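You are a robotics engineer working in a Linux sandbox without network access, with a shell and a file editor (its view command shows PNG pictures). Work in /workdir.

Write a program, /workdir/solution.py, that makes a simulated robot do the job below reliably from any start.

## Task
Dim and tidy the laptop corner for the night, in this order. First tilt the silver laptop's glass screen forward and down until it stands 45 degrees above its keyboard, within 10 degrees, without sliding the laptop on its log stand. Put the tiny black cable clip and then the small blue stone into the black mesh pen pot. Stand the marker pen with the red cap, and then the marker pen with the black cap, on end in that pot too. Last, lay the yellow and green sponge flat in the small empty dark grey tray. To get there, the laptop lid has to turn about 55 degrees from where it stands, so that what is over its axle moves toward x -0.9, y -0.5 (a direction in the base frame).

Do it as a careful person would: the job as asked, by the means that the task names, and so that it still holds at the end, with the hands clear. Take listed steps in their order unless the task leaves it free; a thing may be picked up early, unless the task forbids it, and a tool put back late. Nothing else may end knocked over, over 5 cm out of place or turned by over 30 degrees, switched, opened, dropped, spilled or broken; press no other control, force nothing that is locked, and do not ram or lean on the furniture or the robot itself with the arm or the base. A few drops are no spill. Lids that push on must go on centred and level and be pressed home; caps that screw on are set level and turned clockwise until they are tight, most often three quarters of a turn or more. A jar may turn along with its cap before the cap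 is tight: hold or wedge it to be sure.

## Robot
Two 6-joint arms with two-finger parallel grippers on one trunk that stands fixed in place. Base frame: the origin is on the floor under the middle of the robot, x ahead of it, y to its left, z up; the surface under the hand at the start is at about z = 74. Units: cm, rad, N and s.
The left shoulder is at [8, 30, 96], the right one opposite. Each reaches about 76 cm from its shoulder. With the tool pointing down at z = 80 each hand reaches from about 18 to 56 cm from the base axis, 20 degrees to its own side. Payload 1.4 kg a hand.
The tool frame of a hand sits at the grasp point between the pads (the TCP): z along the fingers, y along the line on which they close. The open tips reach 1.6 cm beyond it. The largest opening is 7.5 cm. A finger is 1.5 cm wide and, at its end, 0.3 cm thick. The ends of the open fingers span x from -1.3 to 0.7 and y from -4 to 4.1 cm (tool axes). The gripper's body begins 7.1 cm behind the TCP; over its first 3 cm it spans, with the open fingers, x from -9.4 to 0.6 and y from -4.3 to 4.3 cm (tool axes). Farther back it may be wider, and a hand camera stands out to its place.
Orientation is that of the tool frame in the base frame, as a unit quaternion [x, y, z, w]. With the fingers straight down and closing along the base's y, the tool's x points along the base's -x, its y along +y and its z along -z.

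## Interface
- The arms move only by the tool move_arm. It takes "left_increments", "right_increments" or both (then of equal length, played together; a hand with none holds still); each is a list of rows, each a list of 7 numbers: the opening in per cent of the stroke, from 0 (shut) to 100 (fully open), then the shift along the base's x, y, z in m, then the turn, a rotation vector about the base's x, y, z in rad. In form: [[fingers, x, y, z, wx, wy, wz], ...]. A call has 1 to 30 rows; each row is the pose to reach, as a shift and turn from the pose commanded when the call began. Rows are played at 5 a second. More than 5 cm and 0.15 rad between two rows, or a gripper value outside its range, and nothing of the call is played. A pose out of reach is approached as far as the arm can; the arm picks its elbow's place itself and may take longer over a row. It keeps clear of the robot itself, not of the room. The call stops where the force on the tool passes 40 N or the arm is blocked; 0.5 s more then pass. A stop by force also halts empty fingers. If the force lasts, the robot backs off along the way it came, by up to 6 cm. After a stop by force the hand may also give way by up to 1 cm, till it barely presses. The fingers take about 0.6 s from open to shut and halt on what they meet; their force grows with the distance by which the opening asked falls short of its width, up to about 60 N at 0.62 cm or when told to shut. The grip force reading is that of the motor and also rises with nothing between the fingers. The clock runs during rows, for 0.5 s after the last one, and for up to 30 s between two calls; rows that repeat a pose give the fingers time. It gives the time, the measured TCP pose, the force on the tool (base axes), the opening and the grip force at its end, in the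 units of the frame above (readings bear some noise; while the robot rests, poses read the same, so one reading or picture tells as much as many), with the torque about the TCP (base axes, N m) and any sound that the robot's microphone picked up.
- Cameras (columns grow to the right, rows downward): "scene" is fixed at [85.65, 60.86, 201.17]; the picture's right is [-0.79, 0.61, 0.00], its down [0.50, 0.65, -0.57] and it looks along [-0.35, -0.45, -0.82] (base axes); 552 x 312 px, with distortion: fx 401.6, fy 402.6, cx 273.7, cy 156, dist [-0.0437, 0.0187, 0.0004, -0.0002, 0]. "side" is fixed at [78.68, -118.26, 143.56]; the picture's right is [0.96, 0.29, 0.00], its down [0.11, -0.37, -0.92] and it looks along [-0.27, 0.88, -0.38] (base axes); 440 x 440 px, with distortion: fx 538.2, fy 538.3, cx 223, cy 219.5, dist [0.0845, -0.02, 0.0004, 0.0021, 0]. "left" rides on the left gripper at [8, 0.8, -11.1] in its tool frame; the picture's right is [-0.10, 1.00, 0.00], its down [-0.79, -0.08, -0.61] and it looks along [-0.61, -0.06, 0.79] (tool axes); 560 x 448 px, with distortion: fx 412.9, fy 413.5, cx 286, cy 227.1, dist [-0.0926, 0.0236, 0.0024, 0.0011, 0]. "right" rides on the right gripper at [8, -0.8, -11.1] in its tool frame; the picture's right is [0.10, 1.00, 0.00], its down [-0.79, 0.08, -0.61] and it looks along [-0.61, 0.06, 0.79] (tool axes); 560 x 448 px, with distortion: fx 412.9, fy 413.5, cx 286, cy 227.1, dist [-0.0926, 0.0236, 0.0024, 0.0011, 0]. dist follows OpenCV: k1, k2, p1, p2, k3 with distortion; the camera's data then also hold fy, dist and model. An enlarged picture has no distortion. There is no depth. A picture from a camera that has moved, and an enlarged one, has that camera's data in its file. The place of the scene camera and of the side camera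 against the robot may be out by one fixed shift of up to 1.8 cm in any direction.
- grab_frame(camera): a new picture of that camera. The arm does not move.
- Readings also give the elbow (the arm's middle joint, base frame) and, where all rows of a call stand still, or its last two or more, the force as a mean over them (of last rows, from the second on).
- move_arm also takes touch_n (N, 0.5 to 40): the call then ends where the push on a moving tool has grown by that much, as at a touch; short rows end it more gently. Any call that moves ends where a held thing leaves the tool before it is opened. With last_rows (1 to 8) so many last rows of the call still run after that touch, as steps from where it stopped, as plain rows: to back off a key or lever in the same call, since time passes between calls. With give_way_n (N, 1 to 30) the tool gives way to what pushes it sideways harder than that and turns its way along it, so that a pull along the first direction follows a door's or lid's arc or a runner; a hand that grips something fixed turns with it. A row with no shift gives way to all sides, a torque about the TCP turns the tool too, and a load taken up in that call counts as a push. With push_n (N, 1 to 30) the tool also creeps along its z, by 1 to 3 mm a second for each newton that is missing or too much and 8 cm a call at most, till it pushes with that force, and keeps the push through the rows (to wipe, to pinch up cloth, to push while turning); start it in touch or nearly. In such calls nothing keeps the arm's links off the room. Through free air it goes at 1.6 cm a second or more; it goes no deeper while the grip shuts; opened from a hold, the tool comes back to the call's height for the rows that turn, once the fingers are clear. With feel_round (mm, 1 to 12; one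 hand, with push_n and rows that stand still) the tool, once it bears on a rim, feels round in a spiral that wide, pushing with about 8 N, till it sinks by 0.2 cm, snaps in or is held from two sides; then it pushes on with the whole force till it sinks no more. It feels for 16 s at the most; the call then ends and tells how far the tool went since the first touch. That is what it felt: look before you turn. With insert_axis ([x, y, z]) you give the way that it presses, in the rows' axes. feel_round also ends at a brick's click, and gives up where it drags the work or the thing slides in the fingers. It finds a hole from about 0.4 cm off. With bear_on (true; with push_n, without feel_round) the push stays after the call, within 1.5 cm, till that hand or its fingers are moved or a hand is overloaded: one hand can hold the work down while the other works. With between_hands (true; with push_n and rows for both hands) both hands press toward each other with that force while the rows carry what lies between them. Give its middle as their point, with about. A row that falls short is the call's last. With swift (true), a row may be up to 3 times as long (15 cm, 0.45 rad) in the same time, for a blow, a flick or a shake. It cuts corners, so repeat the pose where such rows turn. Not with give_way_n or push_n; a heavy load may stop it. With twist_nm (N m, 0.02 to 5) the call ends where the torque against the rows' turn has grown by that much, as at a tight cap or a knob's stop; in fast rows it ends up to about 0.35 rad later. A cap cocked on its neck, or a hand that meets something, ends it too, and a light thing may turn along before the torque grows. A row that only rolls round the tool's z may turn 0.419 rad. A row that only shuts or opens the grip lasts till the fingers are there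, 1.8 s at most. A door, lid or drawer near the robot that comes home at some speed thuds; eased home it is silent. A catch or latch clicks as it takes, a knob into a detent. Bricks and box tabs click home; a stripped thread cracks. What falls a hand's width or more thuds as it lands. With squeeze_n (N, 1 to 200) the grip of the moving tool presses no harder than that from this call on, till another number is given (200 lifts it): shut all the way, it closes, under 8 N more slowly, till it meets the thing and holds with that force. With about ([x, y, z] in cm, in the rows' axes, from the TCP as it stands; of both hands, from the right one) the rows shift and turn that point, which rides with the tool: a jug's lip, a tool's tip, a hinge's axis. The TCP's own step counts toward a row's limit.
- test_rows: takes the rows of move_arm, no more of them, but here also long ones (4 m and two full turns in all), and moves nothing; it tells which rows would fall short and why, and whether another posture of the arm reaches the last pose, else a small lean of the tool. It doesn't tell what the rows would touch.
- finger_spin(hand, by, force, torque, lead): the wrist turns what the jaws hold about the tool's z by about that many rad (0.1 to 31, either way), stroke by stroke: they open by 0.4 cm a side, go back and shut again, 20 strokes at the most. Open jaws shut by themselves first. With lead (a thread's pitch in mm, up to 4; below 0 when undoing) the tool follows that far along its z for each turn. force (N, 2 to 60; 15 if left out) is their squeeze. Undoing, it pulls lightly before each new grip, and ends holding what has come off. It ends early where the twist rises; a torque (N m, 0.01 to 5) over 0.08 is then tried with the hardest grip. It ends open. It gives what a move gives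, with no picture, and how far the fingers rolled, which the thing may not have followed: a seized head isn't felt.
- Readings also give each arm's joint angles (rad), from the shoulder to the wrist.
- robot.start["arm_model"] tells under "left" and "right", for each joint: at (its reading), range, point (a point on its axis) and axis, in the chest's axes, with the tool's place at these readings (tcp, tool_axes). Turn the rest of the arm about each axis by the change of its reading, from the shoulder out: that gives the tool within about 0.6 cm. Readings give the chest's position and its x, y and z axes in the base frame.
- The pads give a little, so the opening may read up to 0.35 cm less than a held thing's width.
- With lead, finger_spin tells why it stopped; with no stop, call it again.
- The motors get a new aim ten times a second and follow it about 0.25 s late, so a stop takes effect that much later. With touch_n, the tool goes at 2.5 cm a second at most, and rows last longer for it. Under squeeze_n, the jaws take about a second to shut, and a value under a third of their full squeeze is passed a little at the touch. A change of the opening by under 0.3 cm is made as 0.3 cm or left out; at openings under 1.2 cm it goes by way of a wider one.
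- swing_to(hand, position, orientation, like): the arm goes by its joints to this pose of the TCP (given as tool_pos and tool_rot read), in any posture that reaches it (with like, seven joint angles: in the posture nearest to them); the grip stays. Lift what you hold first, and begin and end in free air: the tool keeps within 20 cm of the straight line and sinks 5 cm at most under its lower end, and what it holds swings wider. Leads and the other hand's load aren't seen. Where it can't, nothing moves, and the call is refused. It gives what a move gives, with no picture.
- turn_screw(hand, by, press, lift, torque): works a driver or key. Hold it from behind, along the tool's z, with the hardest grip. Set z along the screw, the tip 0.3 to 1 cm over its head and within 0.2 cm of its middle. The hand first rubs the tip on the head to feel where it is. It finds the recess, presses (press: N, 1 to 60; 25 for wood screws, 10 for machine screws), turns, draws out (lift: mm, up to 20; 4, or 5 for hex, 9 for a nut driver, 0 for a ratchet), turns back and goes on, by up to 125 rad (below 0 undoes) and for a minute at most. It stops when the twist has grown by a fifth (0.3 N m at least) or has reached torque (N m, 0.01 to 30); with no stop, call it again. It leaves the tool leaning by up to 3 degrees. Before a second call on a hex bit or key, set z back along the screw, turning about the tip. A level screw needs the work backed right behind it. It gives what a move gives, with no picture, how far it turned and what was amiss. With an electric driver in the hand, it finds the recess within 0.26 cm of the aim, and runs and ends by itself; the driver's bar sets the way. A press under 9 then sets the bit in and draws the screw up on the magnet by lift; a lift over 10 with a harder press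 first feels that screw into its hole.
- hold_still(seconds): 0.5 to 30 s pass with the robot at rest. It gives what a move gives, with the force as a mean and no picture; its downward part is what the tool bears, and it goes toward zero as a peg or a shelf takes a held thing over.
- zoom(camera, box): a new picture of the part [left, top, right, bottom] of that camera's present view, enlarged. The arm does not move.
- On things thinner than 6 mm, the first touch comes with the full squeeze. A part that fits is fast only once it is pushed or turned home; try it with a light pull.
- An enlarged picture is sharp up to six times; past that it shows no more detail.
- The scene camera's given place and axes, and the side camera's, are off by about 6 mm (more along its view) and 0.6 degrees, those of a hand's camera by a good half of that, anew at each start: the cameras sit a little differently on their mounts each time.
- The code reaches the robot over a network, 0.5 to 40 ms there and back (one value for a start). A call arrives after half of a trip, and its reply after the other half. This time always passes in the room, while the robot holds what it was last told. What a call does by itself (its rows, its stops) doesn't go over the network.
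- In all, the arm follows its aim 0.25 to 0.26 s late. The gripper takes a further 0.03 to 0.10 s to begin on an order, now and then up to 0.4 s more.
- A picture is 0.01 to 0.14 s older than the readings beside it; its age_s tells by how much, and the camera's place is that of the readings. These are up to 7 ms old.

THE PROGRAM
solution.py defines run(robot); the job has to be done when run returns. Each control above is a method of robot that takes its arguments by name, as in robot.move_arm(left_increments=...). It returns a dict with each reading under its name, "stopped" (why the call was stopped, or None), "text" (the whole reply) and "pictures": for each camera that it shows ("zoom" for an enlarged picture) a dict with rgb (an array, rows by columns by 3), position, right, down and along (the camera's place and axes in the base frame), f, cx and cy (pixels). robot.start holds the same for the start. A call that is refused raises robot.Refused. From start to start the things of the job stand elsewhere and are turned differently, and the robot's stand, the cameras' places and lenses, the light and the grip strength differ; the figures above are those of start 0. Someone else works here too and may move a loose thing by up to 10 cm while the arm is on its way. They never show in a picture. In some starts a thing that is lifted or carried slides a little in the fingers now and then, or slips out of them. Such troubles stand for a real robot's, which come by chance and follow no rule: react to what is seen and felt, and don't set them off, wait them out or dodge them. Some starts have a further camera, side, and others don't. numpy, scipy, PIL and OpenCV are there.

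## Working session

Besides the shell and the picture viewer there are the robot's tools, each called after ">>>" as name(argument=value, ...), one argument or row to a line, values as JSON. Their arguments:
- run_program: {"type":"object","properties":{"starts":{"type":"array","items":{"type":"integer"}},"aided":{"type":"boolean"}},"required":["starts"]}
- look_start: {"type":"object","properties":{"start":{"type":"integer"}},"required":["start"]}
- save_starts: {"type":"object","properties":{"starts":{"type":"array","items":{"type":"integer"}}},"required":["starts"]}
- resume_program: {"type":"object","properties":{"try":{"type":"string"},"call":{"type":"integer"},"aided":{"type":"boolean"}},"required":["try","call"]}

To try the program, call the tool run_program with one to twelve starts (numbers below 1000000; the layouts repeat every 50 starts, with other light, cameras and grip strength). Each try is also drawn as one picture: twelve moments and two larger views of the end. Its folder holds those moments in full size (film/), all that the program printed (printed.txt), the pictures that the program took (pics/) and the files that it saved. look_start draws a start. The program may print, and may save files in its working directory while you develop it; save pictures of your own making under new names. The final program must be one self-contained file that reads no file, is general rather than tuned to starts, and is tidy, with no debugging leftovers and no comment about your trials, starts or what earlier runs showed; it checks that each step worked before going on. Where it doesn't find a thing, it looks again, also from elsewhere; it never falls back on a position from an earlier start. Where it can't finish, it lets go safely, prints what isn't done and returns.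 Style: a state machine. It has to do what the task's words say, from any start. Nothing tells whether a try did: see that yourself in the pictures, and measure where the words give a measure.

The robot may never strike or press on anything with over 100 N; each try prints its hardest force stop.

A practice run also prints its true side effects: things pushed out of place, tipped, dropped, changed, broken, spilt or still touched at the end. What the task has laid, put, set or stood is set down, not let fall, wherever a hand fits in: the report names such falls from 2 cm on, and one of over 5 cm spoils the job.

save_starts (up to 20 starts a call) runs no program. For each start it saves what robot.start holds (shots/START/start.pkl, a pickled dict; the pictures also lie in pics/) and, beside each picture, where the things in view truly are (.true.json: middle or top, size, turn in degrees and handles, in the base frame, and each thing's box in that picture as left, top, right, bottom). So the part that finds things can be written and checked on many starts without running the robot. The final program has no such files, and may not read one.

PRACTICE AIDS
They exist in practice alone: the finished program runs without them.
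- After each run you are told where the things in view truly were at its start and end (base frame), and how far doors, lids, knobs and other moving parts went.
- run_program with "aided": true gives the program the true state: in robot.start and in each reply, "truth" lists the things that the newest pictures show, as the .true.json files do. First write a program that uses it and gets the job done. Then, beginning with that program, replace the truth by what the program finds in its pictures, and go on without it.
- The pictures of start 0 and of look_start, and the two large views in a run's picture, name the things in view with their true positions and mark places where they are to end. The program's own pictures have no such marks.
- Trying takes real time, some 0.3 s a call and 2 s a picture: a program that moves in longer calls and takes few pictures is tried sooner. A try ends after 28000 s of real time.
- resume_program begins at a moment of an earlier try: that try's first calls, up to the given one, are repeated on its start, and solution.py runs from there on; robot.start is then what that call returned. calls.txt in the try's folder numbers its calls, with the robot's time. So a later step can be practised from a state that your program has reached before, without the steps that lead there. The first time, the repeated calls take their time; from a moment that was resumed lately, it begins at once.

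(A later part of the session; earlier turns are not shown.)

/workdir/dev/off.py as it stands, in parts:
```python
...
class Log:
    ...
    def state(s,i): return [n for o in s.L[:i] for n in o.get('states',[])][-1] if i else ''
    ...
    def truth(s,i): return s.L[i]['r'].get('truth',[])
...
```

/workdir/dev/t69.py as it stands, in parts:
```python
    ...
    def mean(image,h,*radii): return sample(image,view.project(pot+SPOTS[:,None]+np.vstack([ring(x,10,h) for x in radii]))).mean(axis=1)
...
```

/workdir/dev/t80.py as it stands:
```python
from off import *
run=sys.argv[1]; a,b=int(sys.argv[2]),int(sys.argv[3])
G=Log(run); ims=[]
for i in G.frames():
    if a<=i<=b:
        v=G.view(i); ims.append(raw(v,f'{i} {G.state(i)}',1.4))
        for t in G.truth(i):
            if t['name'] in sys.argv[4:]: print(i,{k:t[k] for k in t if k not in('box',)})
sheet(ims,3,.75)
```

>>> run_program(
  starts=[446,449,402,415,421,434],
  aided=true,
)

```text
start 446: the program ran to its end; ended at 461 s after 179 calls; force stops 0; side effects: none; picture: runs/064_start446/film.png
truly, at the start (base frame, cm): laptop lid middle [54.0, 27.9, 95.8], turned to 100.1 degrees (shut 0.0, open 125.0); cable clip middle [33.6, -14.4, 75.1], turned 65.0 degrees; pen pot middle [51.8, -10.6, 78.9], turned 77.0 degrees; blue stone middle [36.4, -6.4, 75.2], turned 2.0 degrees; marker pen middle [35.2, -25.6, 74.9], turned -53.0 degrees; pen pot top [51.8, -10.6, 74.4], turned 77.0 degrees; marker pen middle [41.0, -10.0, 74.9], turned -90.0 degrees; sponge middle [25.5, -7.8, 75.6]; parts tray top [51.1, -24.3, 74.3], turned 95.0 degrees; laptop control key middle [34.7, 32.0, 84.2], slid to -0.0 (shut 0.0, open 0.2); laptop function key middle [35.8, 30.1, 84.2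], slid to -0.0 (shut 0.0, open 0.2); laptop alt key middle [36.9, 28.2, 84.2], slid to -0.0 (shut 0.0, open 0.2); laptop shift key middle [37.1, 32.1, 84.2], slid to -0.0 (shut 0.0, open 0.2); laptop z key middle [38.8, 29.3, 84.2], slid to -0.0 (shut 0.0, open 0.2); laptop caps key middle [38.5, 34.2, 84.2], slid to -0.0 (shut 0.0, open 0.2); laptop a key middle [39.6, 32.3, 84.2], slid to -0.0 (shut 0.0, open 0.2)
truly, at the end (base frame, cm): laptop lid middle [45.5, 23.0, 92.8], turned to 45.6 degrees (shut 0.0, open 125.0); cable clip middle [53.5, -9.8, 75.5], turned 115.0 degrees; pen pot middle [51.1, -10.7, 78.9], turned 77.0 degrees; blue stone middle [50.9, -12.3, 75.8], turned -145.0 degrees; marker pen middle [51.7, -8.6, 81.2], turned 60.0 degrees; pen pot top [51.1, -10.7, 74.4], turned 77.0 degrees; marker pen middle [49.3, -9.4, 81.1], turned 25.0 degrees; sponge middle [50.5, -24.1, 76.0]; parts tray top [51.1, -24.3, 74.3], turned 95.0 degrees; laptop control key middle [34.7, 32.0, 84.2], slid to -0.0 (shut 0.0, open 0.2); laptop caps key middle [38.5, 34.2, 84.2], slid to -0.0 (shut 0.0, open 0.2); laptop shift key middle [37.1, 32.1, 84.2], slid to -0.0 (shut 0.0, open 0.2); laptop tab key middle [40.3, 35.2, 84.2], slid to -0.0 (shut 0.0, open 0.2); laptop function key middle [35.8, 30.1, 84.2], slid to -0.0 (shut 0.0, open 0.2); laptop escape key middle [42.2, 36.3, 84.2], slid to -0.0 (shut 0.0, open 0.2); laptop a key middle [39.5, 32.3, 84.2], slid to -0.0 (shut 0.0, open 0.2)
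truly, parts that move: laptop lid turns from 0 (shut) to 125 (open) degrees: 100.1 at the start, 45.6 to 100.1 on the way, 45.6 at the end; laptop control key slides from 0 (shut) to 2 (open) mm: -0 at the start, -0 to -0 on the way, -0 at the end; laptop function key slides from 0 (shut) to 2 (open) mm: -0 at the start, -0 to -0 on the way, -0 at the end; laptop alt key slides from 0 (shut) to 2 (open) mm: -0 at the start, -0 to -0 on the way, -0 at the end; laptop shift key slides from 0 (shut) to 2 (open) mm: -0 at the start, -0 to -0 on the way, -0 at the end; laptop z key slides from 0 (shut) to 2 (open) mm: -0 at the start, -0 to -0 on the way, -0 at the end; laptop caps key slides from 0 (shut) to 2 (open) mm: -0 at the start, -0 to -0 on the way, -0 at the end; laptop a key slides from 0 (shut) to 2 (open) mm: -0 at the start, -0 to -0 on the way, -0 at the end
{'OPENBLAS_NUM_THREADS': '1', 'OMP_NUM_THREADS': '1'} 2
cpu 82 calls 180 MB 446

start 449: the program ran to its end; ended at 500 s after 192 calls; force stops 0; side effects: none; picture: runs/064_start449/film.png
truly, at the start (base frame, cm): laptop lid middle [54.0, 33.0, 95.8], turned to 100.1 degrees (shut 0.0, open 125.0); cable clip middle [33.4, -21.3, 75.1], turned -71.0 degrees; pen pot middle [52.0, -2.0, 78.9], turned -90.0 degrees; blue stone middle [35.8, -5.8, 75.2], turned -3.0 degrees; marker pen middle [26.2, -25.5, 74.9], turned 84.0 degrees; pen pot top [52.0, -2.0, 74.4], turned -90.0 degrees; marker pen middle [43.2, -11.4, 74.9], turned 94.0 degrees; sponge middle [28.9, -1.4, 75.6]; parts tray top [51.0, -17.0, 74.3], turned -90.0 degrees; laptop c key middle [41.0, 30.5, 84.2], slid to -0.0 (shut 0.0, open 0.2); laptop x key middle [39.9, 32.4, 84.2], slid to -0.0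 (shut 0.0, open 0.2); laptop v key middle [42.1, 28.6, 84.2], slid to -0.0 (shut 0.0, open 0.2); laptop f key middle [42.8, 31.6, 84.2], slid to -0.0 (shut 0.0, open 0.2); laptop space key middle [40.7, 26.6, 84.2], slid to -0.0 (shut 0.0, open 0.2); laptop alt key middle [36.9, 33.2, 84.2], slid to -0.0 (shut 0.0, open 0.2); laptop d key middle [41.7, 33.5, 84.2], slid to -0.0 (shut 0.0, open 0.2)
truly, at the end (base frame, cm): laptop lid middle [45.5, 28.1, 92.9], turned to 46.3 degrees (shut 0.0, open 125.0); cable clip middle [50.5, -3.1, 75.5], turned 122.0 degrees; pen pot middle [52.4, -1.5, 78.9], turned -91.0 degrees; blue stone middle [53.3, 0.2, 75.6], turned 76.0 degrees; marker pen middle [52.8, -3.7, 81.2], turned -65.0 degrees; pen pot top [52.4, -1.5, 74.4], turned -91.0 degrees; marker pen middle [50.5, -0.9, 81.1], turned 40.0 degrees; sponge middle [50.5, -17.2, 76.0]; parts tray top [51.0, -17.0, 74.3], turned -90.0 degrees; laptop x key middle [39.9, 32.4, 84.2], slid to -0.0 (shut 0.0, open 0.2); computer mouse middle [36.5, -48.1, 76.1], turned -92.0 degrees; computer mouse scroll wheel middle [39.2, -47.9, 76.7], turned to -0.0 degrees (shut 0.0, open 360.0); laptop d key middle [41.7, 33.5, 84.2], slid to -0.0 (shut 0.0, open 0.2); laptop e key middle [43.6, 34.5, 84.2], slid to -0.0 (shut 0.0, open 0.2); laptop c key middle [41.0, 30.5, 84.2], slid to -0.0 (shut 0.0, open 0.2); laptop three key middle [45.5, 35.6, 84.2], slid to -0.0 (shut 0.0, open 0.2)
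truly, parts that move: laptop lid turns from 0 (shut) to 125 (open) degrees: 100.1 at the start, 46.3 to 100.1 on the way, 46.3 at the end; laptop c key slides from 0 (shut) to 2 (open) mm: -0 at the start, -0 to -0 on the way, -0 at the end; laptop x key slides from 0 (shut) to 2 (open) mm: -0 at the start, -0 to -0 on the way, -0 at the end; laptop v key slides from 0 (shut) to 2 (open) mm: -0 at the start, -0 to -0 on the way, -0 at the end; laptop f key slides from 0 (shut) to 2 (open) mm: -0 at the start, -0 to -0 on the way, -0 at the end; laptop space key slides from 0 (shut) to 2 (open) mm: -0 at the start, -0 to -0 on the way, -0 at the end; laptop alt key slides from 0 (shut) to 2 (open) mm: -0 at the start, -0 to -0 on the way, -0 at the end; laptop d key slides from 0 (shut) to 2 (open) mm: -0 at the start, -0 to -0 on the way, -0 at the end
{'OPENBLAS_NUM_THREADS': '1', 'OMP_NUM_THREADS': '1'} 2
Setback in GRASP: stopped in row 8 (right hand): the held thing left the tool; the commanded pose is now the measured one
cpu 92 calls 193 MB 450

start 402: the program ran to its end; ended at 728 s after 285 calls; force stops 0; side effects: sponge doesn't lie flat; picture: runs/064_start402/film.png
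truly, at the start (base frame, cm): laptop lid middle [59.0, 32.9, 95.8], turned to 100.1 degrees (shut 0.0, open 125.0); cable clip middle [37.0, -15.1, 75.1], turned 9.0 degrees; pen pot middle [53.3, -4.5, 78.9], turned -93.0 degrees; blue stone middle [30.6, 1.4, 75.2], turned 147.0 degrees; marker pen middle [43.9, -23.6, 74.9], turned 147.0 degrees; pen pot top [53.3, -4.5, 74.4], turned -93.0 degrees; marker pen middle [42.8, -5.2, 74.9], turned -113.0 degrees; sponge middle [32.4, -7.5, 75.6]; parts tray top [56.0, -17.0, 74.3], turned -90.0 degrees; laptop control key middle [39.7, 37.0, 84.2], slid to -0.0 (shut 0.0, open 0.2); laptop shift key middle [42.1, 37.1, 84.2], slid to -0.0 (shut 0.0, open 0.2); laptop function key middle [40.8, 35.1, 84.2], slid to -0.0 (shut 0.0, open 0.2); charging pad middle [51.2, -40.0, 74.5], turned -90.0 degrees; computer mouse scroll wheel middle [44.2, -47.9, 76.7], turned to -0.0 degrees (shut 0.0, open 360.0); computer mouse middle [41.5, -48.1, 76.1], turned -92.0 degrees; laptop z key middle [43.8, 34.3, 84.2], slid to -0.0 (shut 0.0, open 0.2)
truly, at the end (base frame, cm): laptop lid middle [50.2, 27.9, 92.5], turned to 43.8 degrees (shut 0.0, open 125.0); cable clip middle [51.2, -4.4, 75.2], turned -119.0 degrees; pen pot middle [53.2, -3.8, 78.9], turned -94.0 degrees; blue stone middle [55.5, -3.8, 75.6], turned 113.0 degrees; marker pen middle [52.2, -1.5, 81.2], turned -53.0 degrees; pen pot top [53.2, -3.8, 74.4], turned -94.0 degrees; marker pen middle [53.3, -5.5, 81.1], turned 32.0 degrees; sponge middle [57.7, -17.0, 76.7]; parts tray top [56.0, -17.0, 74.3], turned -90.0 degrees; laptop shift key middle [42.1, 37.1, 84.2], slid to -0.0 (shut 0.0, open 0.2); computer mouse middle [41.5, -48.1, 76.1],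 turned -92.0 degrees; computer mouse scroll wheel middle [44.2, -47.9, 76.7], turned to -0.0 degrees (shut 0.0, open 360.0); laptop f key middle [47.8, 31.6, 84.2], slid to -0.0 (shut 0.0, open 0.2); laptop three key middle [50.5, 35.6, 84.2], slid to -0.0 (shut 0.0, open 0.2); laptop r key middle [49.7, 32.6, 84.2], slid to -0.0 (shut 0.0, open 0.2); laptop v key middle [47.1, 28.6, 84.2], slid to -0.0 (shut 0.0, open 0.2)
truly, parts that move: laptop lid turns from 0 (shut) to 125 (open) degrees: 100.1 at the start, 43.8 to 100.1 on the way, 43.8 at the end; laptop control key slides from 0 (shut) to 2 (open) mm: -0 at the start, -0 to -0 on the way, -0 at the end; laptop shift key slides from 0 (shut) to 2 (open) mm: -0 at the start, -0 to -0 on the way, -0 at the end; laptop function key slides from 0 (shut) to 2 (open) mm: -0 at the start, -0 to -0 on the way, -0 at the end; computer mouse scroll wheel turns from 0 (shut) to 360 (open) degrees: -0 at the start, -0 to -0 on the way, -0 at the end; laptop z key slides from 0 (shut) to 2 (open) mm: -0 at the start, -0 to -0 on the way, -0 at the end; laptop alt key slides from 0 (shut) to 2 (open) mm: -0 at the start, -0 to -0 on the way, -0 at the end; laptop x key slides from 0 (shut) to 2 (open) mm: -0 at the start, -0 to -0 on the way, -0 at the end
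{'OPENBLAS_NUM_THREADS': '1', 'OMP_NUM_THREADS': '1'} 2
Setback in APPROACH: there is no way to take the sponge
Setback in SEARCH: not to be found: sponge
Setback in SEARCH: not to be found: sponge
[283 t721] finish Not done: lay the sponge in the tray.
cpu 146 calls 286 MB 512

start 415: the program ran to its end; ended at 498 s after 194 calls; force stops 0; side effects: none; picture: runs/064_start415/film.png
truly, at the start (base frame, cm): laptop lid middle [64.0, 22.9, 95.8], turned to 100.1 degrees (shut 0.0, open 125.0); cable clip middle [37.2, -32.6, 75.1], turned 133.0 degrees; pen pot middle [62.0, -12.0, 78.9], turned -90.0 degrees; blue stone middle [44.7, -11.2, 75.2], turned 129.0 degrees; marker pen middle [44.8, -40.9, 74.9], turned 44.0 degrees; pen pot top [62.0, -12.0, 74.4], turned -90.0 degrees; marker pen middle [51.0, -15.0, 74.9], turned -90.0 degrees; sponge middle [40.1, -24.8, 75.6]; parts tray top [61.0, -34.3, 74.3], turned 90.0 degrees; laptop control key middle [44.7, 27.0, 84.2], slid to -0.0 (shut 0.0, open 0.2); laptop function key middle [45.8, 25.1, 84.2], slid to -0.0 (shut 0.0, open 0.2); laptop shift key middle [47.1, 27.1, 84.2], slid to -0.0 (shut 0.0, open 0.2); laptop caps key middle [48.5, 29.2, 84.2], slid to -0.0 (shut 0.0, open 0.2); laptop alt key middle [46.9, 23.2, 84.2], slid to -0.0 (shut 0.0, open 0.2); laptop a key middle [49.6, 27.3, 84.2], slid to -0.0 (shut 0.0, open 0.2); laptop tab key middle [50.3, 30.2, 84.2], slid to -0.0 (shut 0.0, open 0.2)
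truly, at the end (base frame, cm): laptop lid middle [55.2, 17.9, 92.5], turned to 43.4 degrees (shut 0.0, open 125.0); cable clip middle [61.9, -13.7, 75.1], turned 137.0 degrees; pen pot middle [62.1, -11.8, 78.9], turned -90.0 degrees; blue stone middle [60.3, -10.7, 75.8], turned -121.0 degrees; marker pen middle [63.8, -10.4, 81.1], turned -146.0 degrees; pen pot top [62.1, -11.8, 74.4], turned -90.0 degrees; marker pen middle [63.8, -13.2, 81.1], turned 61.0 degrees; sponge middle [61.2, -34.3, 76.0]; parts tray top [61.0, -34.3, 74.3], turned 90.0 degrees; laptop shift key middle [47.1, 27.1, 84.2], slid to -0.0 (shut 0.0, open 0.2); computer mouse middle [46.5, -58.1, 76.1], turned -92.0 degrees; computer mouse scroll wheel middle [49.2, -57.9, 76.7], turned to -0.0 degrees (shut 0.0, open 360.0); charging pad middle [56.2, -50.0, 74.5], turned -90.0 degrees; parts tray middle [61.0, -34.3, 74.8], turned 90.0 degrees; laptop space key middle [50.7, 16.6, 84.2], slid to -0.0 (shut 0.0, open 0.2)
truly, parts that move: laptop lid turns from 0 (shut) to 125 (open) degrees: 100.1 at the start, 43.4 to 100.1 on the way, 43.4 at the end; laptop control key slides from 0 (shut) to 2 (open) mm: -0 at the start, -0 to -0 on the way, -0 at the end; laptop function key slides from 0 (shut) to 2 (open) mm: -0 at the start, -0 to -0 on the way, -0 at the end; laptop shift key slides from 0 (shut) to 2 (open) mm: -0 at the start, -0 to -0 on the way, -0 at the end; laptop caps key slides from 0 (shut) to 2 (open) mm: -0 at the start, -0 to -0 on the way, -0 at the end; laptop alt key slides from 0 (shut) to 2 (open) mm: -0 at the start, -0 to -0 on the way, -0 at the end; laptop a key slides from 0 (shut) to 2 (open) mm: -0 at the start, -0 to -0 on the way, -0 at the end; laptop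 tab key slides from 0 (shut) to 2 (open) mm: -0 at the start, -0 to -0 on the way, -0 at the end
{'OPENBLAS_NUM_THREADS': '1', 'OMP_NUM_THREADS': '1'} 2
Setback in GRASP: the fingers missed the marker with the red cap
Setback in APPROACH: the marker with the red cap is not where it was
cpu 89 calls 195 MB 458

start 421: the program ran to its end; ended at 447 s after 178 calls; force stops 0; side effects: none; picture: runs/064_start421/film.png
truly, at the start (base frame, cm): laptop lid middle [54.0, 27.9, 95.8], turned to 100.1 degrees (shut 0.0, open 125.0); cable clip middle [23.8, -31.8, 75.1], turned -180.0 degrees; pen pot middle [51.6, -9.4, 78.9], turned -4.0 degrees; blue stone middle [26.0, -6.3, 75.2], turned -119.0 degrees; marker pen middle [34.6, -24.3, 74.9], turned -88.0 degrees; pen pot top [51.6, -9.4, 74.4], turned -4.0 degrees; marker pen middle [37.4, -8.1, 74.9], turned 79.0 degrees; sponge middle [25.9, -17.4, 75.6]; parts tray top [46.0, -26.8, 74.3], turned -80.0 degrees; laptop control key middle [34.7, 32.0, 84.2], slid to -0.0 (shut 0.0, open 0.2); laptop function key middle [35.8, 30.1, 84.2], slid to -0.0 (shut 0.0, open 0.2); laptop alt key middle [36.9, 28.2, 84.2], slid to -0.0 (shut 0.0, open 0.2); laptop shift key middle [37.1, 32.1, 84.2], slid to -0.0 (shut 0.0, open 0.2); laptop z key middle [38.8, 29.3, 84.2], slid to -0.0 (shut 0.0, open 0.2); laptop caps key middle [38.5, 34.2, 84.2], slid to -0.0 (shut 0.0, open 0.2); laptop a key middle [39.6, 32.3, 84.2], slid to -0.0 (shut 0.0, open 0.2)
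truly, at the end (base frame, cm): laptop lid middle [45.6, 23.1, 92.9], turned to 46.7 degrees (shut 0.0, open 125.0); cable clip middle [51.7, -6.9, 75.5], turned -3.0 degrees; pen pot middle [51.4, -9.5, 78.9], turned -4.0 degrees; blue stone middle [51.0, -11.2, 75.8], turned -122.0 degrees; marker pen middle [53.4, -8.6, 81.2], turned 5.0 degrees; pen pot top [51.4, -9.5, 74.4], turned -4.0 degrees; marker pen middle [49.5, -9.0, 81.1], turned 35.0 degrees; sponge middle [46.0, -26.9, 76.0]; parts tray top [46.0, -26.8, 74.3], turned -80.0 degrees; laptop control key middle [34.7, 32.0, 84.2], slid to -0.0 (shut 0.0, open 0.2); laptop shift key middle [37.1, 32.1, 84.2], slid to -0.0 (shut 0.0, open 0.2); laptop function key middle [35.8, 30.1, 84.2], slid to -0.0 (shut 0.0, open 0.2); laptop alt key middle [36.9, 28.2, 84.2], slid to -0.0 (shut 0.0, open 0.2); computer mouse middle [36.5, -53.1, 76.1], turned -92.0 degrees; computer mouse scroll wheel middle [39.2, -52.9, 76.7], turned to -0.0 degrees (shut 0.0, open 360.0); charging pad middle [46.2, -45.0, 74.5], turned -90.0 degrees
truly, parts that move: laptop lid turns from 0 (shut) to 125 (open) degrees: 100.1 at the start, 46.7 to 100.1 on the way, 46.7 at the end; laptop control key slides from 0 (shut) to 2 (open) mm: -0 at the start, -0 to -0 on the way, -0 at the end; laptop function key slides from 0 (shut) to 2 (open) mm: -0 at the start, -0 to -0 on the way, -0 at the end; laptop alt key slides from 0 (shut) to 2 (open) mm: -0 at the start, -0 to -0 on the way, -0 at the end; laptop shift key slides from 0 (shut) to 2 (open) mm: -0 at the start, -0 to -0 on the way, -0 at the end; laptop z key slides from 0 (shut) to 2 (open) mm: -0 at the start, -0 to -0 on the way, -0 at the end; laptop caps key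 slides from 0 (shut) to 2 (open) mm: -0 at the start, -0 to -0 on the way, -0 at the end; laptop a key slides from 0 (shut) to 2 (open) mm: -0 at the start, -0 to -0 on the way, -0 at the end
{'OPENBLAS_NUM_THREADS': '1', 'OMP_NUM_THREADS': '1'} 2
cpu 75 calls 179 MB 443

start 434: the program ran to its end; ended at 449 s after 181 calls; force stops 0; side effects: none; picture: runs/064_start434/film.png
truly, at the start (base frame, cm): laptop lid middle [59.0, 27.9, 95.8], turned to 100.1 degrees (shut 0.0, open 125.0); cable clip middle [27.9, -29.3, 75.1], turned 26.0 degrees; pen pot middle [57.0, -7.0, 78.9], turned -90.0 degrees; blue stone middle [30.3, -3.8, 75.2], turned -142.0 degrees; marker pen middle [37.6, -30.2, 74.9], turned 62.0 degrees; pen pot top [57.0, -7.0, 74.4], turned -90.0 degrees; marker pen middle [47.3, -16.1, 74.9], turned -17.0 degrees; sponge middle [32.4, -12.8, 75.6]; parts tray top [53.5, -30.8, 74.3], turned 92.0 degrees; laptop function key middle [40.8, 30.1, 84.2], slid to -0.0 (shut 0.0, open 0.2); laptop control key middle [39.7, 32.0, 84.2], slid to -0.0 (shut 0.0, open 0.2); laptop alt key middle [41.9, 28.2, 84.2], slid to -0.0 (shut 0.0, open 0.2); laptop shift key middle [42.1, 32.1, 84.2], slid to -0.0 (shut 0.0, open 0.2); laptop z key middle [43.8, 29.3, 84.2], slid to -0.0 (shut 0.0, open 0.2); laptop a key middle [44.6, 32.3, 84.2], slid to -0.0 (shut 0.0, open 0.2); laptop caps key middle [43.5, 34.2, 84.2], slid to -0.0 (shut 0.0, open 0.2)
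truly, at the end (base frame, cm): laptop lid middle [50.0, 22.8, 92.2], turned to 41.9 degrees (shut 0.0, open 125.0); cable clip middle [55.3, -7.0, 75.5], turned 115.0 degrees; pen pot middle [57.1, -6.9, 78.9], turned -90.0 degrees; blue stone middle [58.1, -5.0, 75.6], turned 164.0 degrees; marker pen middle [59.1, -8.0, 81.2], turned -19.0 degrees; pen pot top [57.1, -6.9, 74.4], turned -90.0 degrees; marker pen middle [56.1, -9.2, 81.1], turned -11.0 degrees; sponge middle [53.1, -30.7, 76.0]; parts tray top [53.5, -30.8, 74.3], turned 92.0 degrees; computer mouse middle [41.5, -53.1, 76.1], turned -92.0 degrees; computer mouse scroll wheel middle [44.2, -52.9, 76.7], turned to -0.0 degrees (shut 0.0, open 360.0); charging pad middle [51.2, -45.0, 74.5], turned -90.0 degrees; parts tray middle [53.5, -30.8, 74.8], turned 92.0 degrees; laptop space key middle [45.7, 21.6, 84.2], slid to -0.0 (shut 0.0, open 0.2); laptop middle [47.9, 19.5, 83.5], turned -60.0 degrees; laptop n key middle [49.3, 19.8, 84.2], slid to -0.0 (shut 0.0, open 0.2)
truly, parts that move: laptop lid turns from 0 (shut) to 125 (open) degrees: 100.1 at the start, 41.9 to 100.1 on the way, 41.9 at the end; laptop function key slides from 0 (shut) to 2 (open) mm: -0 at the start, -0 to -0 on the way, -0 at the end; laptop control key slides from 0 (shut) to 2 (open) mm: -0 at the start, -0 to -0 on the way, -0 at the end; laptop alt key slides from 0 (shut) to 2 (open) mm: -0 at the start, -0 to -0 on the way, -0 at the end; laptop shift key slides from 0 (shut) to 2 (open) mm: -0 at the start, -0 to -0 on the way, -0 at the end; laptop z key slides from 0 (shut) to 2 (open) mm: -0 at the start, -0 to -0 on the way, -0 at the end; laptop a key slides from 0 (shut) to 2 (open) mm: -0 at the start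, -0 to -0 on the way, -0 at the end; laptop caps key slides from 0 (shut) to 2 (open) mm: -0 at the start, -0 to -0 on the way, -0 at the end
{'OPENBLAS_NUM_THREADS': '1', 'OMP_NUM_THREADS': '1'} 2
cpu 78 calls 182 MB 440
```

```bash
cd /workdir; cut -c1-260 runs/064_start402/trace.txt | sed -n '/black cap in the pot/,$p' | head -30; cd dev; cat > t118.py <<'E'
from off import *
G=Log(sys.argv[1])
for i in range(int(sys.argv[2]),int(sys.argv[3])):
    o=G.L[i]; T=[t for t in G.truth(i) if t['name']=='sponge']
    if o['name']=='move_arm' and T: t=T[0]; print(i,G.state(i),np.array(o['r']['right_tool_pos']),'w',o['r']['right_width'],'|',t['centre'],t.get('yaw'),t.get('tilt'),t.get('foot_top_z'))
E
grep -n "approach" ../runs/064_start402/trace.txt | tail -4 | cut -c1-120
```

```text
Done: stand the marker with the black cap in the pot.
[201 t524] approach [205 t536] grasp [210 t548] aim [213 t557] lay [218 t569] release laid 0.78 [ 1.5  -0.54  0.55  1.66 -0.29] [223 t576] check_tray laid 0.67 [ 1.97  0.18  0.95  1.67 -0.12] sponge [5.   5.27] [ 0.24  0.09 -0.33  0.01  0.  ]
[227 t586] approach Setback in APPROACH: there is no way to take the sponge
[227 t586] recover [227 t586] search Setback in SEARCH: not to be found: sponge
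[255 t654] recover [255 t654] search Setback in SEARCH: not to be found: sponge
[283 t721] finish Not done: lay the sponge in the tray.
13:[113 t285] approach [117 t297] grasp [123 t309] aim lying [1.25 0.25] [-2.25 -1.  ] [2.78 1.97] [127 t317] offer alig
19:[149 t377] approach [153 t389] grasp [160 t403] aim [160 t403] set_down [167 t430] approach [172 t448] grasp [177 t45
27:[201 t524] approach [205 t536] grasp [210 t548] aim [213 t557] lay [218 t569] release laid 0.78 [ 1.5  -0.54  0.55  1
28:[227 t586] approach Setback in APPROACH: there is no way to take the sponge
```

```bash
cd /workdir/dev; python3 t118.py 064_start402 203 228; python3 t80.py 064_start402 201 227 "parts tray" | cut -c1-200 | head -4; grep -n -A48 "^LAID_SPONGES" ../main.py | head -90
```

```text
204 approach [32.24 -7.16 83.24] w 7.49 | [32.4, -7.5, 75.6] None None None
206 grasp [32.2  -6.96 81.14] w 7.49 | [32.4, -7.5, 75.6] None None None
207 grasp [32.11 -7.08 79.4 ] w 7.49 | [32.4, -7.5, 75.6] None None None
208 grasp [32.09 -6.98 77.27] w 7.49 | [32.4, -7.5, 75.6] None None None
209 grasp [32.02 -7.02 77.17] w 6.04 | [32.2, -7.5, 75.6] None None None
210 grasp [32.15 -6.98 83.13] w 6.04 | [32.2, -7.3, 81.5] None None None
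211 aim [ 40.06 -10.42  90.83] w 6.04 | [40.1, -10.7, 89.3] None None None
212 aim [ 43.86 -13.17  91.98] w 6.04 | [43.8, -13.4, 90.4] None None None
214 lay [ 55.57 -16.76  83.58] w 6.04 | [55.6, -17.0, 82.1] None None None
215 lay [ 55.7  -16.92  81.65] w 6.04 | [55.7, -17.1, 80.1] None None None
216 lay [ 55.82 -16.76  80.33] w 6.04 | [55.9, -17.2, 78.8] None None None
217 lay [ 55.93 -16.87  79.69] w 6.04 | [55.9, -17.1, 78.1] None None None
218 lay [ 55.83 -16.71  77.6 ] w 6.04 | [55.9, -17.1, 76.1] None None None
219 release [ 55.82 -16.73  78.23] w 6.04 | [55.9, -17.1, 76.6] None None None
220 release [ 55.82 -16.8   78.14] w 7.45 | [55.9, -17.2, 76.0] None None None
221 release [ 55.87 -16.71  80.77] w 7.45 | [56.8, -17.2, 76.9] None None None
223 release [ 55.85 -16.6   83.79] w 7.45 | [57.7, -17.0, 76.7] None None None
224 check_tray [ 48.34 -19.32  87.22] w 7.45 | [57.7, -17.0, 76.7] None None None
226 check_tray [ 54.06 -23.42  87.04] w 7.45 | [57.7, -17.0, 76.7] None None None
201 {'name': 'parts tray', 'top': [56.0, -17.0, 74.3], 'size': [12.0, 7.6], 'yaw': -90.0}
203 {'name': 'parts tray', 'top': [56.0, -17.0, 74.3], 'size': [12.0, 7.6], 'yaw': -90.0}
203 {'name': 'parts tray', 'centre': [56.0, -17.0, 74.8], 'size': [13.0, 8.5, 1.6], 'yaw': -90.0, 'tilt': 0, 'foot_top_z': [74.0, 75.6]}
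205 {'name': 'parts tray', 'top': [56.0, -17.0, 74.3], 'size': [12.0, 7.6], 'yaw': -90.0}
416:LAID_SPONGES = [Kind("sponge", (Part(slab(6.5, 9.5, 0.8, bottom, 3.1), colour, "not " + colour),), (6.5, 9.5, 3.2))
417-                for bottom, colour in ((2.55, "green"), (0.1, "sponge"))]
418-TRAY = Kind("tray", (Part(slab(12.9, 8.4, 0.75, 0.1, 1.4), "grey"),), (12.9, 8.4, 1.5), yaws=18)
419-POT = Kind("pen pot", (Part(disc(POT_RADIUS, 0.0, 0.9), "mesh"), Part(disc(POT_RADIUS, POT_RIM, POT_HEIGHT), "mesh")),
420-           (8.1, 8.1, POT_HEIGHT))
421-# The lid's axes: x from the hinge to the top edge, y along the hinge, z out of its back.
422-SCREEN = np.array(list(product((SCREEN_BOTTOM, SCREEN_TOP), (-SCREEN_WIDTH / 2, SCREEN_WIDTH / 2), (0.0,))))
423-LID = Kind("laptop lid", (Part(SCREEN, "glow", "gloom"),), (LID_LENGTH, LID_WIDTH, 0.5))
424-DESK_KINDS = (POT, SPONGE, TRAY, RED_MARKER, BLACK_MARKER, STONE, CLIP)
425-
426-# How far the five numbers of a thing's state may be from where they were first thought to be.
427-ON_DESK = np.array([30.0, 30.0, 0.03, 1.0, 1e-3])
428-ON_STAND = np.array([30.0, 30.0, 0.3, 1.0, 1.0])
429-
430-
431-def thing_pose(state):
432-    """A thing's pose from its x, y, z, its yaw and the angle by which its x axis is raised."""
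433-    return shift(*state[:3]) @ turn(z=state[3]) @ turn(y=-state[4])
434-
435-
436-@dataclass(eq=False)
437-class Thing:
438-    """A thing at one place. When it has moved, a new Thing takes over."""
439-    kind: Kind
440-    state: np.ndarray
441-    cue: str = None                  # what shows its outline where it does not lie on the bare desk
442-
443-    def __post_init__(self):
444-        self.state = np.array(self.state, float)
445-        self.leeway = ON_STAND if self.kind is LID else ON_DESK
446-        self.expected = np.r_[self.state[:2], HINGE_HEIGHT if self.kind is LID else DESK, self.state[3:]]
447-
448-    @property
449-    def pose(self):
450-        return thing_pose(self.state)
451-
452-    @property
453-    def motion(self):
454-        """How it shifts and turns with each number of its state (6 x 5)."""
455-        motion = np.eye(6, 5)
456-        motion[3:, 3:] = np.c_[UP, toward(self.state[3] - np.pi / 2)]
457-        return motion
458-
459-    def copy(self):
460-        return replace(self)
461-
462-    def distance(self, other):
463-        return np.linalg.norm(self.state[:2] - other.state[:2])
464-
```

View /workdir/view/a.png

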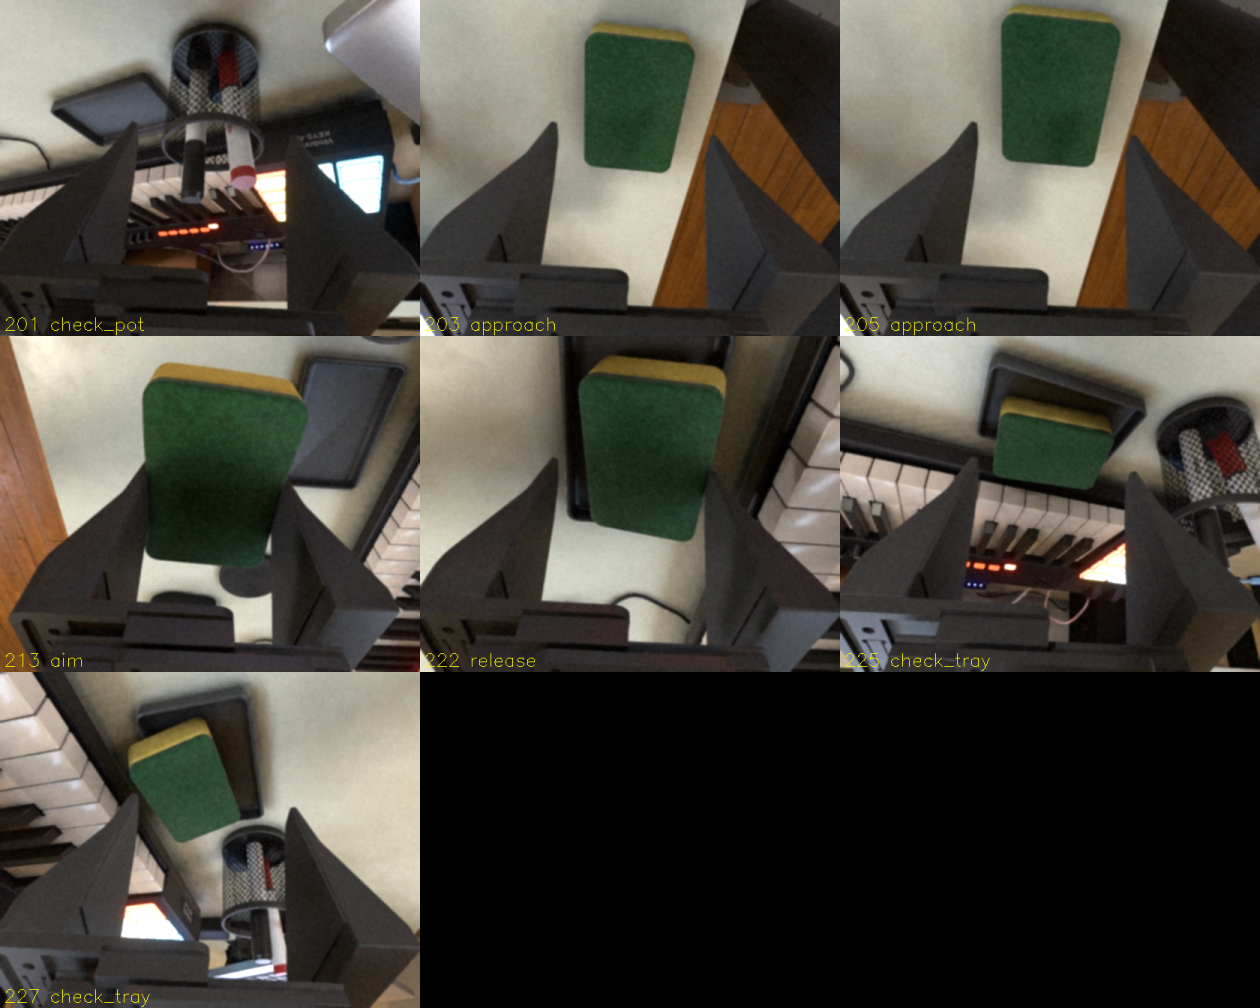

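```bash
cd /workdir; grep -h -o -E "release laid [0-9.]+ \[[^]]*\]( The sponge)?" runs/0{4,5,6}*/trace.txt | sed 's/release laid //; s/[][]/ /g' | awk '{print $1,$2,$3,$4,$6,$7}' > /tmp/rel.txt; python3 - <<'E'
import numpy as np
R=[l.split() for l in open('/tmp/rel.txt')]
A=np.array([[float(x) for x in r[:5]] for r in R]); print(len(A))
ok=(np.abs(A[:,4])<.08)&(A[:,3]<.8)
print(ok.sum(),A[ok].mean(0).round(2),A[ok].std(0).round(2),A[ok].min(0),A[ok].max(0))
for r,o in zip(R,ok):
    if not o: print(r)
E
grep -l -E "has not stayed" runs/0*/trace.txt; grep -n -A32 "^def search_tray" main.py; grep -n "^TRAY_" main.py; grep -c "check_tray" runs/0{4,5,6}*/trace.txt | grep -v ":[01]$"
```

```text
69
68 [ 0.98 -0.09 -0.    0.52 -0.  ] [0.01 0.19 0.2  0.09 0.01] [ 0.93 -0.5  -0.62  0.32 -0.04] [1.   0.46 0.34 0.72 0.02]
['0.78', '1.5', '-0.54', '0.55', '-0.29']
998:def search_tray(views, tray):
999-    """The sponge in or over the tray, as one of LAID_SPONGES, or None."""
1000-    for kind in LAID_SPONGES:
1001-        seeds = [Thing(kind, (*apply(tray.pose, (x, y, TRAY_FLOOR + z)), tray.state[3] + np.pi / 2, 0))
1002-                 for x, y, z in product((0, -1.5, 1.5), (0, -1, 1), (0, 2.5))]
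1003-        quality, sponge = max(((fit(seed, views, np.array([1, 1, 1, 0.2, 0.3])), seed) for seed in seeds),
1004-                              key=lambda find: find[0])
1005-        print("laid", round(quality, 2), sponge.state - tray.state, end=" ")  # dev
1006-        if quality > SURE:
1007-            return sponge
1008-    return None
1009-
1010-
1011-def find_fingertips(views):
1012-    """Corrects a camera's place on its hand by where these pictures show the open fingers' tips."""
1013-    arm = views[0].arm
1014-    brightest = np.sort([view.map("light") for view in views], axis=0)[-2]
1015-    tips = np.array([(FINGER_EDGE, side * (views[0].width / 2 + 0.23), TIP) for side in (-1, 1)])
1016-    seen = []
1017-    for guess in project(arm.lens, arm.mount, tips).astype(int):
1018-        left, top = guess - 50
1019-        _, labels = cv2.connectedComponents((brightest[top:top + 100, left:left + 100] < 0.6).astype(np.uint8))
1020-        rows, columns = np.nonzero(labels == np.bincount(labels[-1], labels[-1] > 0).argmax())
1021-        if not 5 < rows.min() < 90 or columns[rows < rows.min() + 10].std() > 5:
1022-            return
1023-        seen.append((left + columns[rows < rows.min() + 3].mean(), top + rows.min() - 0.5))
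1024-    offset = least_squares(lambda by: (project(arm.lens, shift(*by) @ arm.mount, tips) - seen).ravel(),
1025-                           np.zeros(3)).x
1026-    if np.linalg.norm(offset) < 2:
1027-        arm.mount, arm.mount_leeway = shift(*offset) @ arm.mount, 0.1
1028-        for view in views:
1029-            view.reset()
1030-
389:TRAY_FLOOR, TRAY_INSIDE = 0.3, (12.0, 7.6)
390:TRAY_WALLS = [wall for side in (-1, 1) for wall in (((6.25 * side, 0, 0.75), (0.4, 8.4, 1.5)),       # middle, size
```

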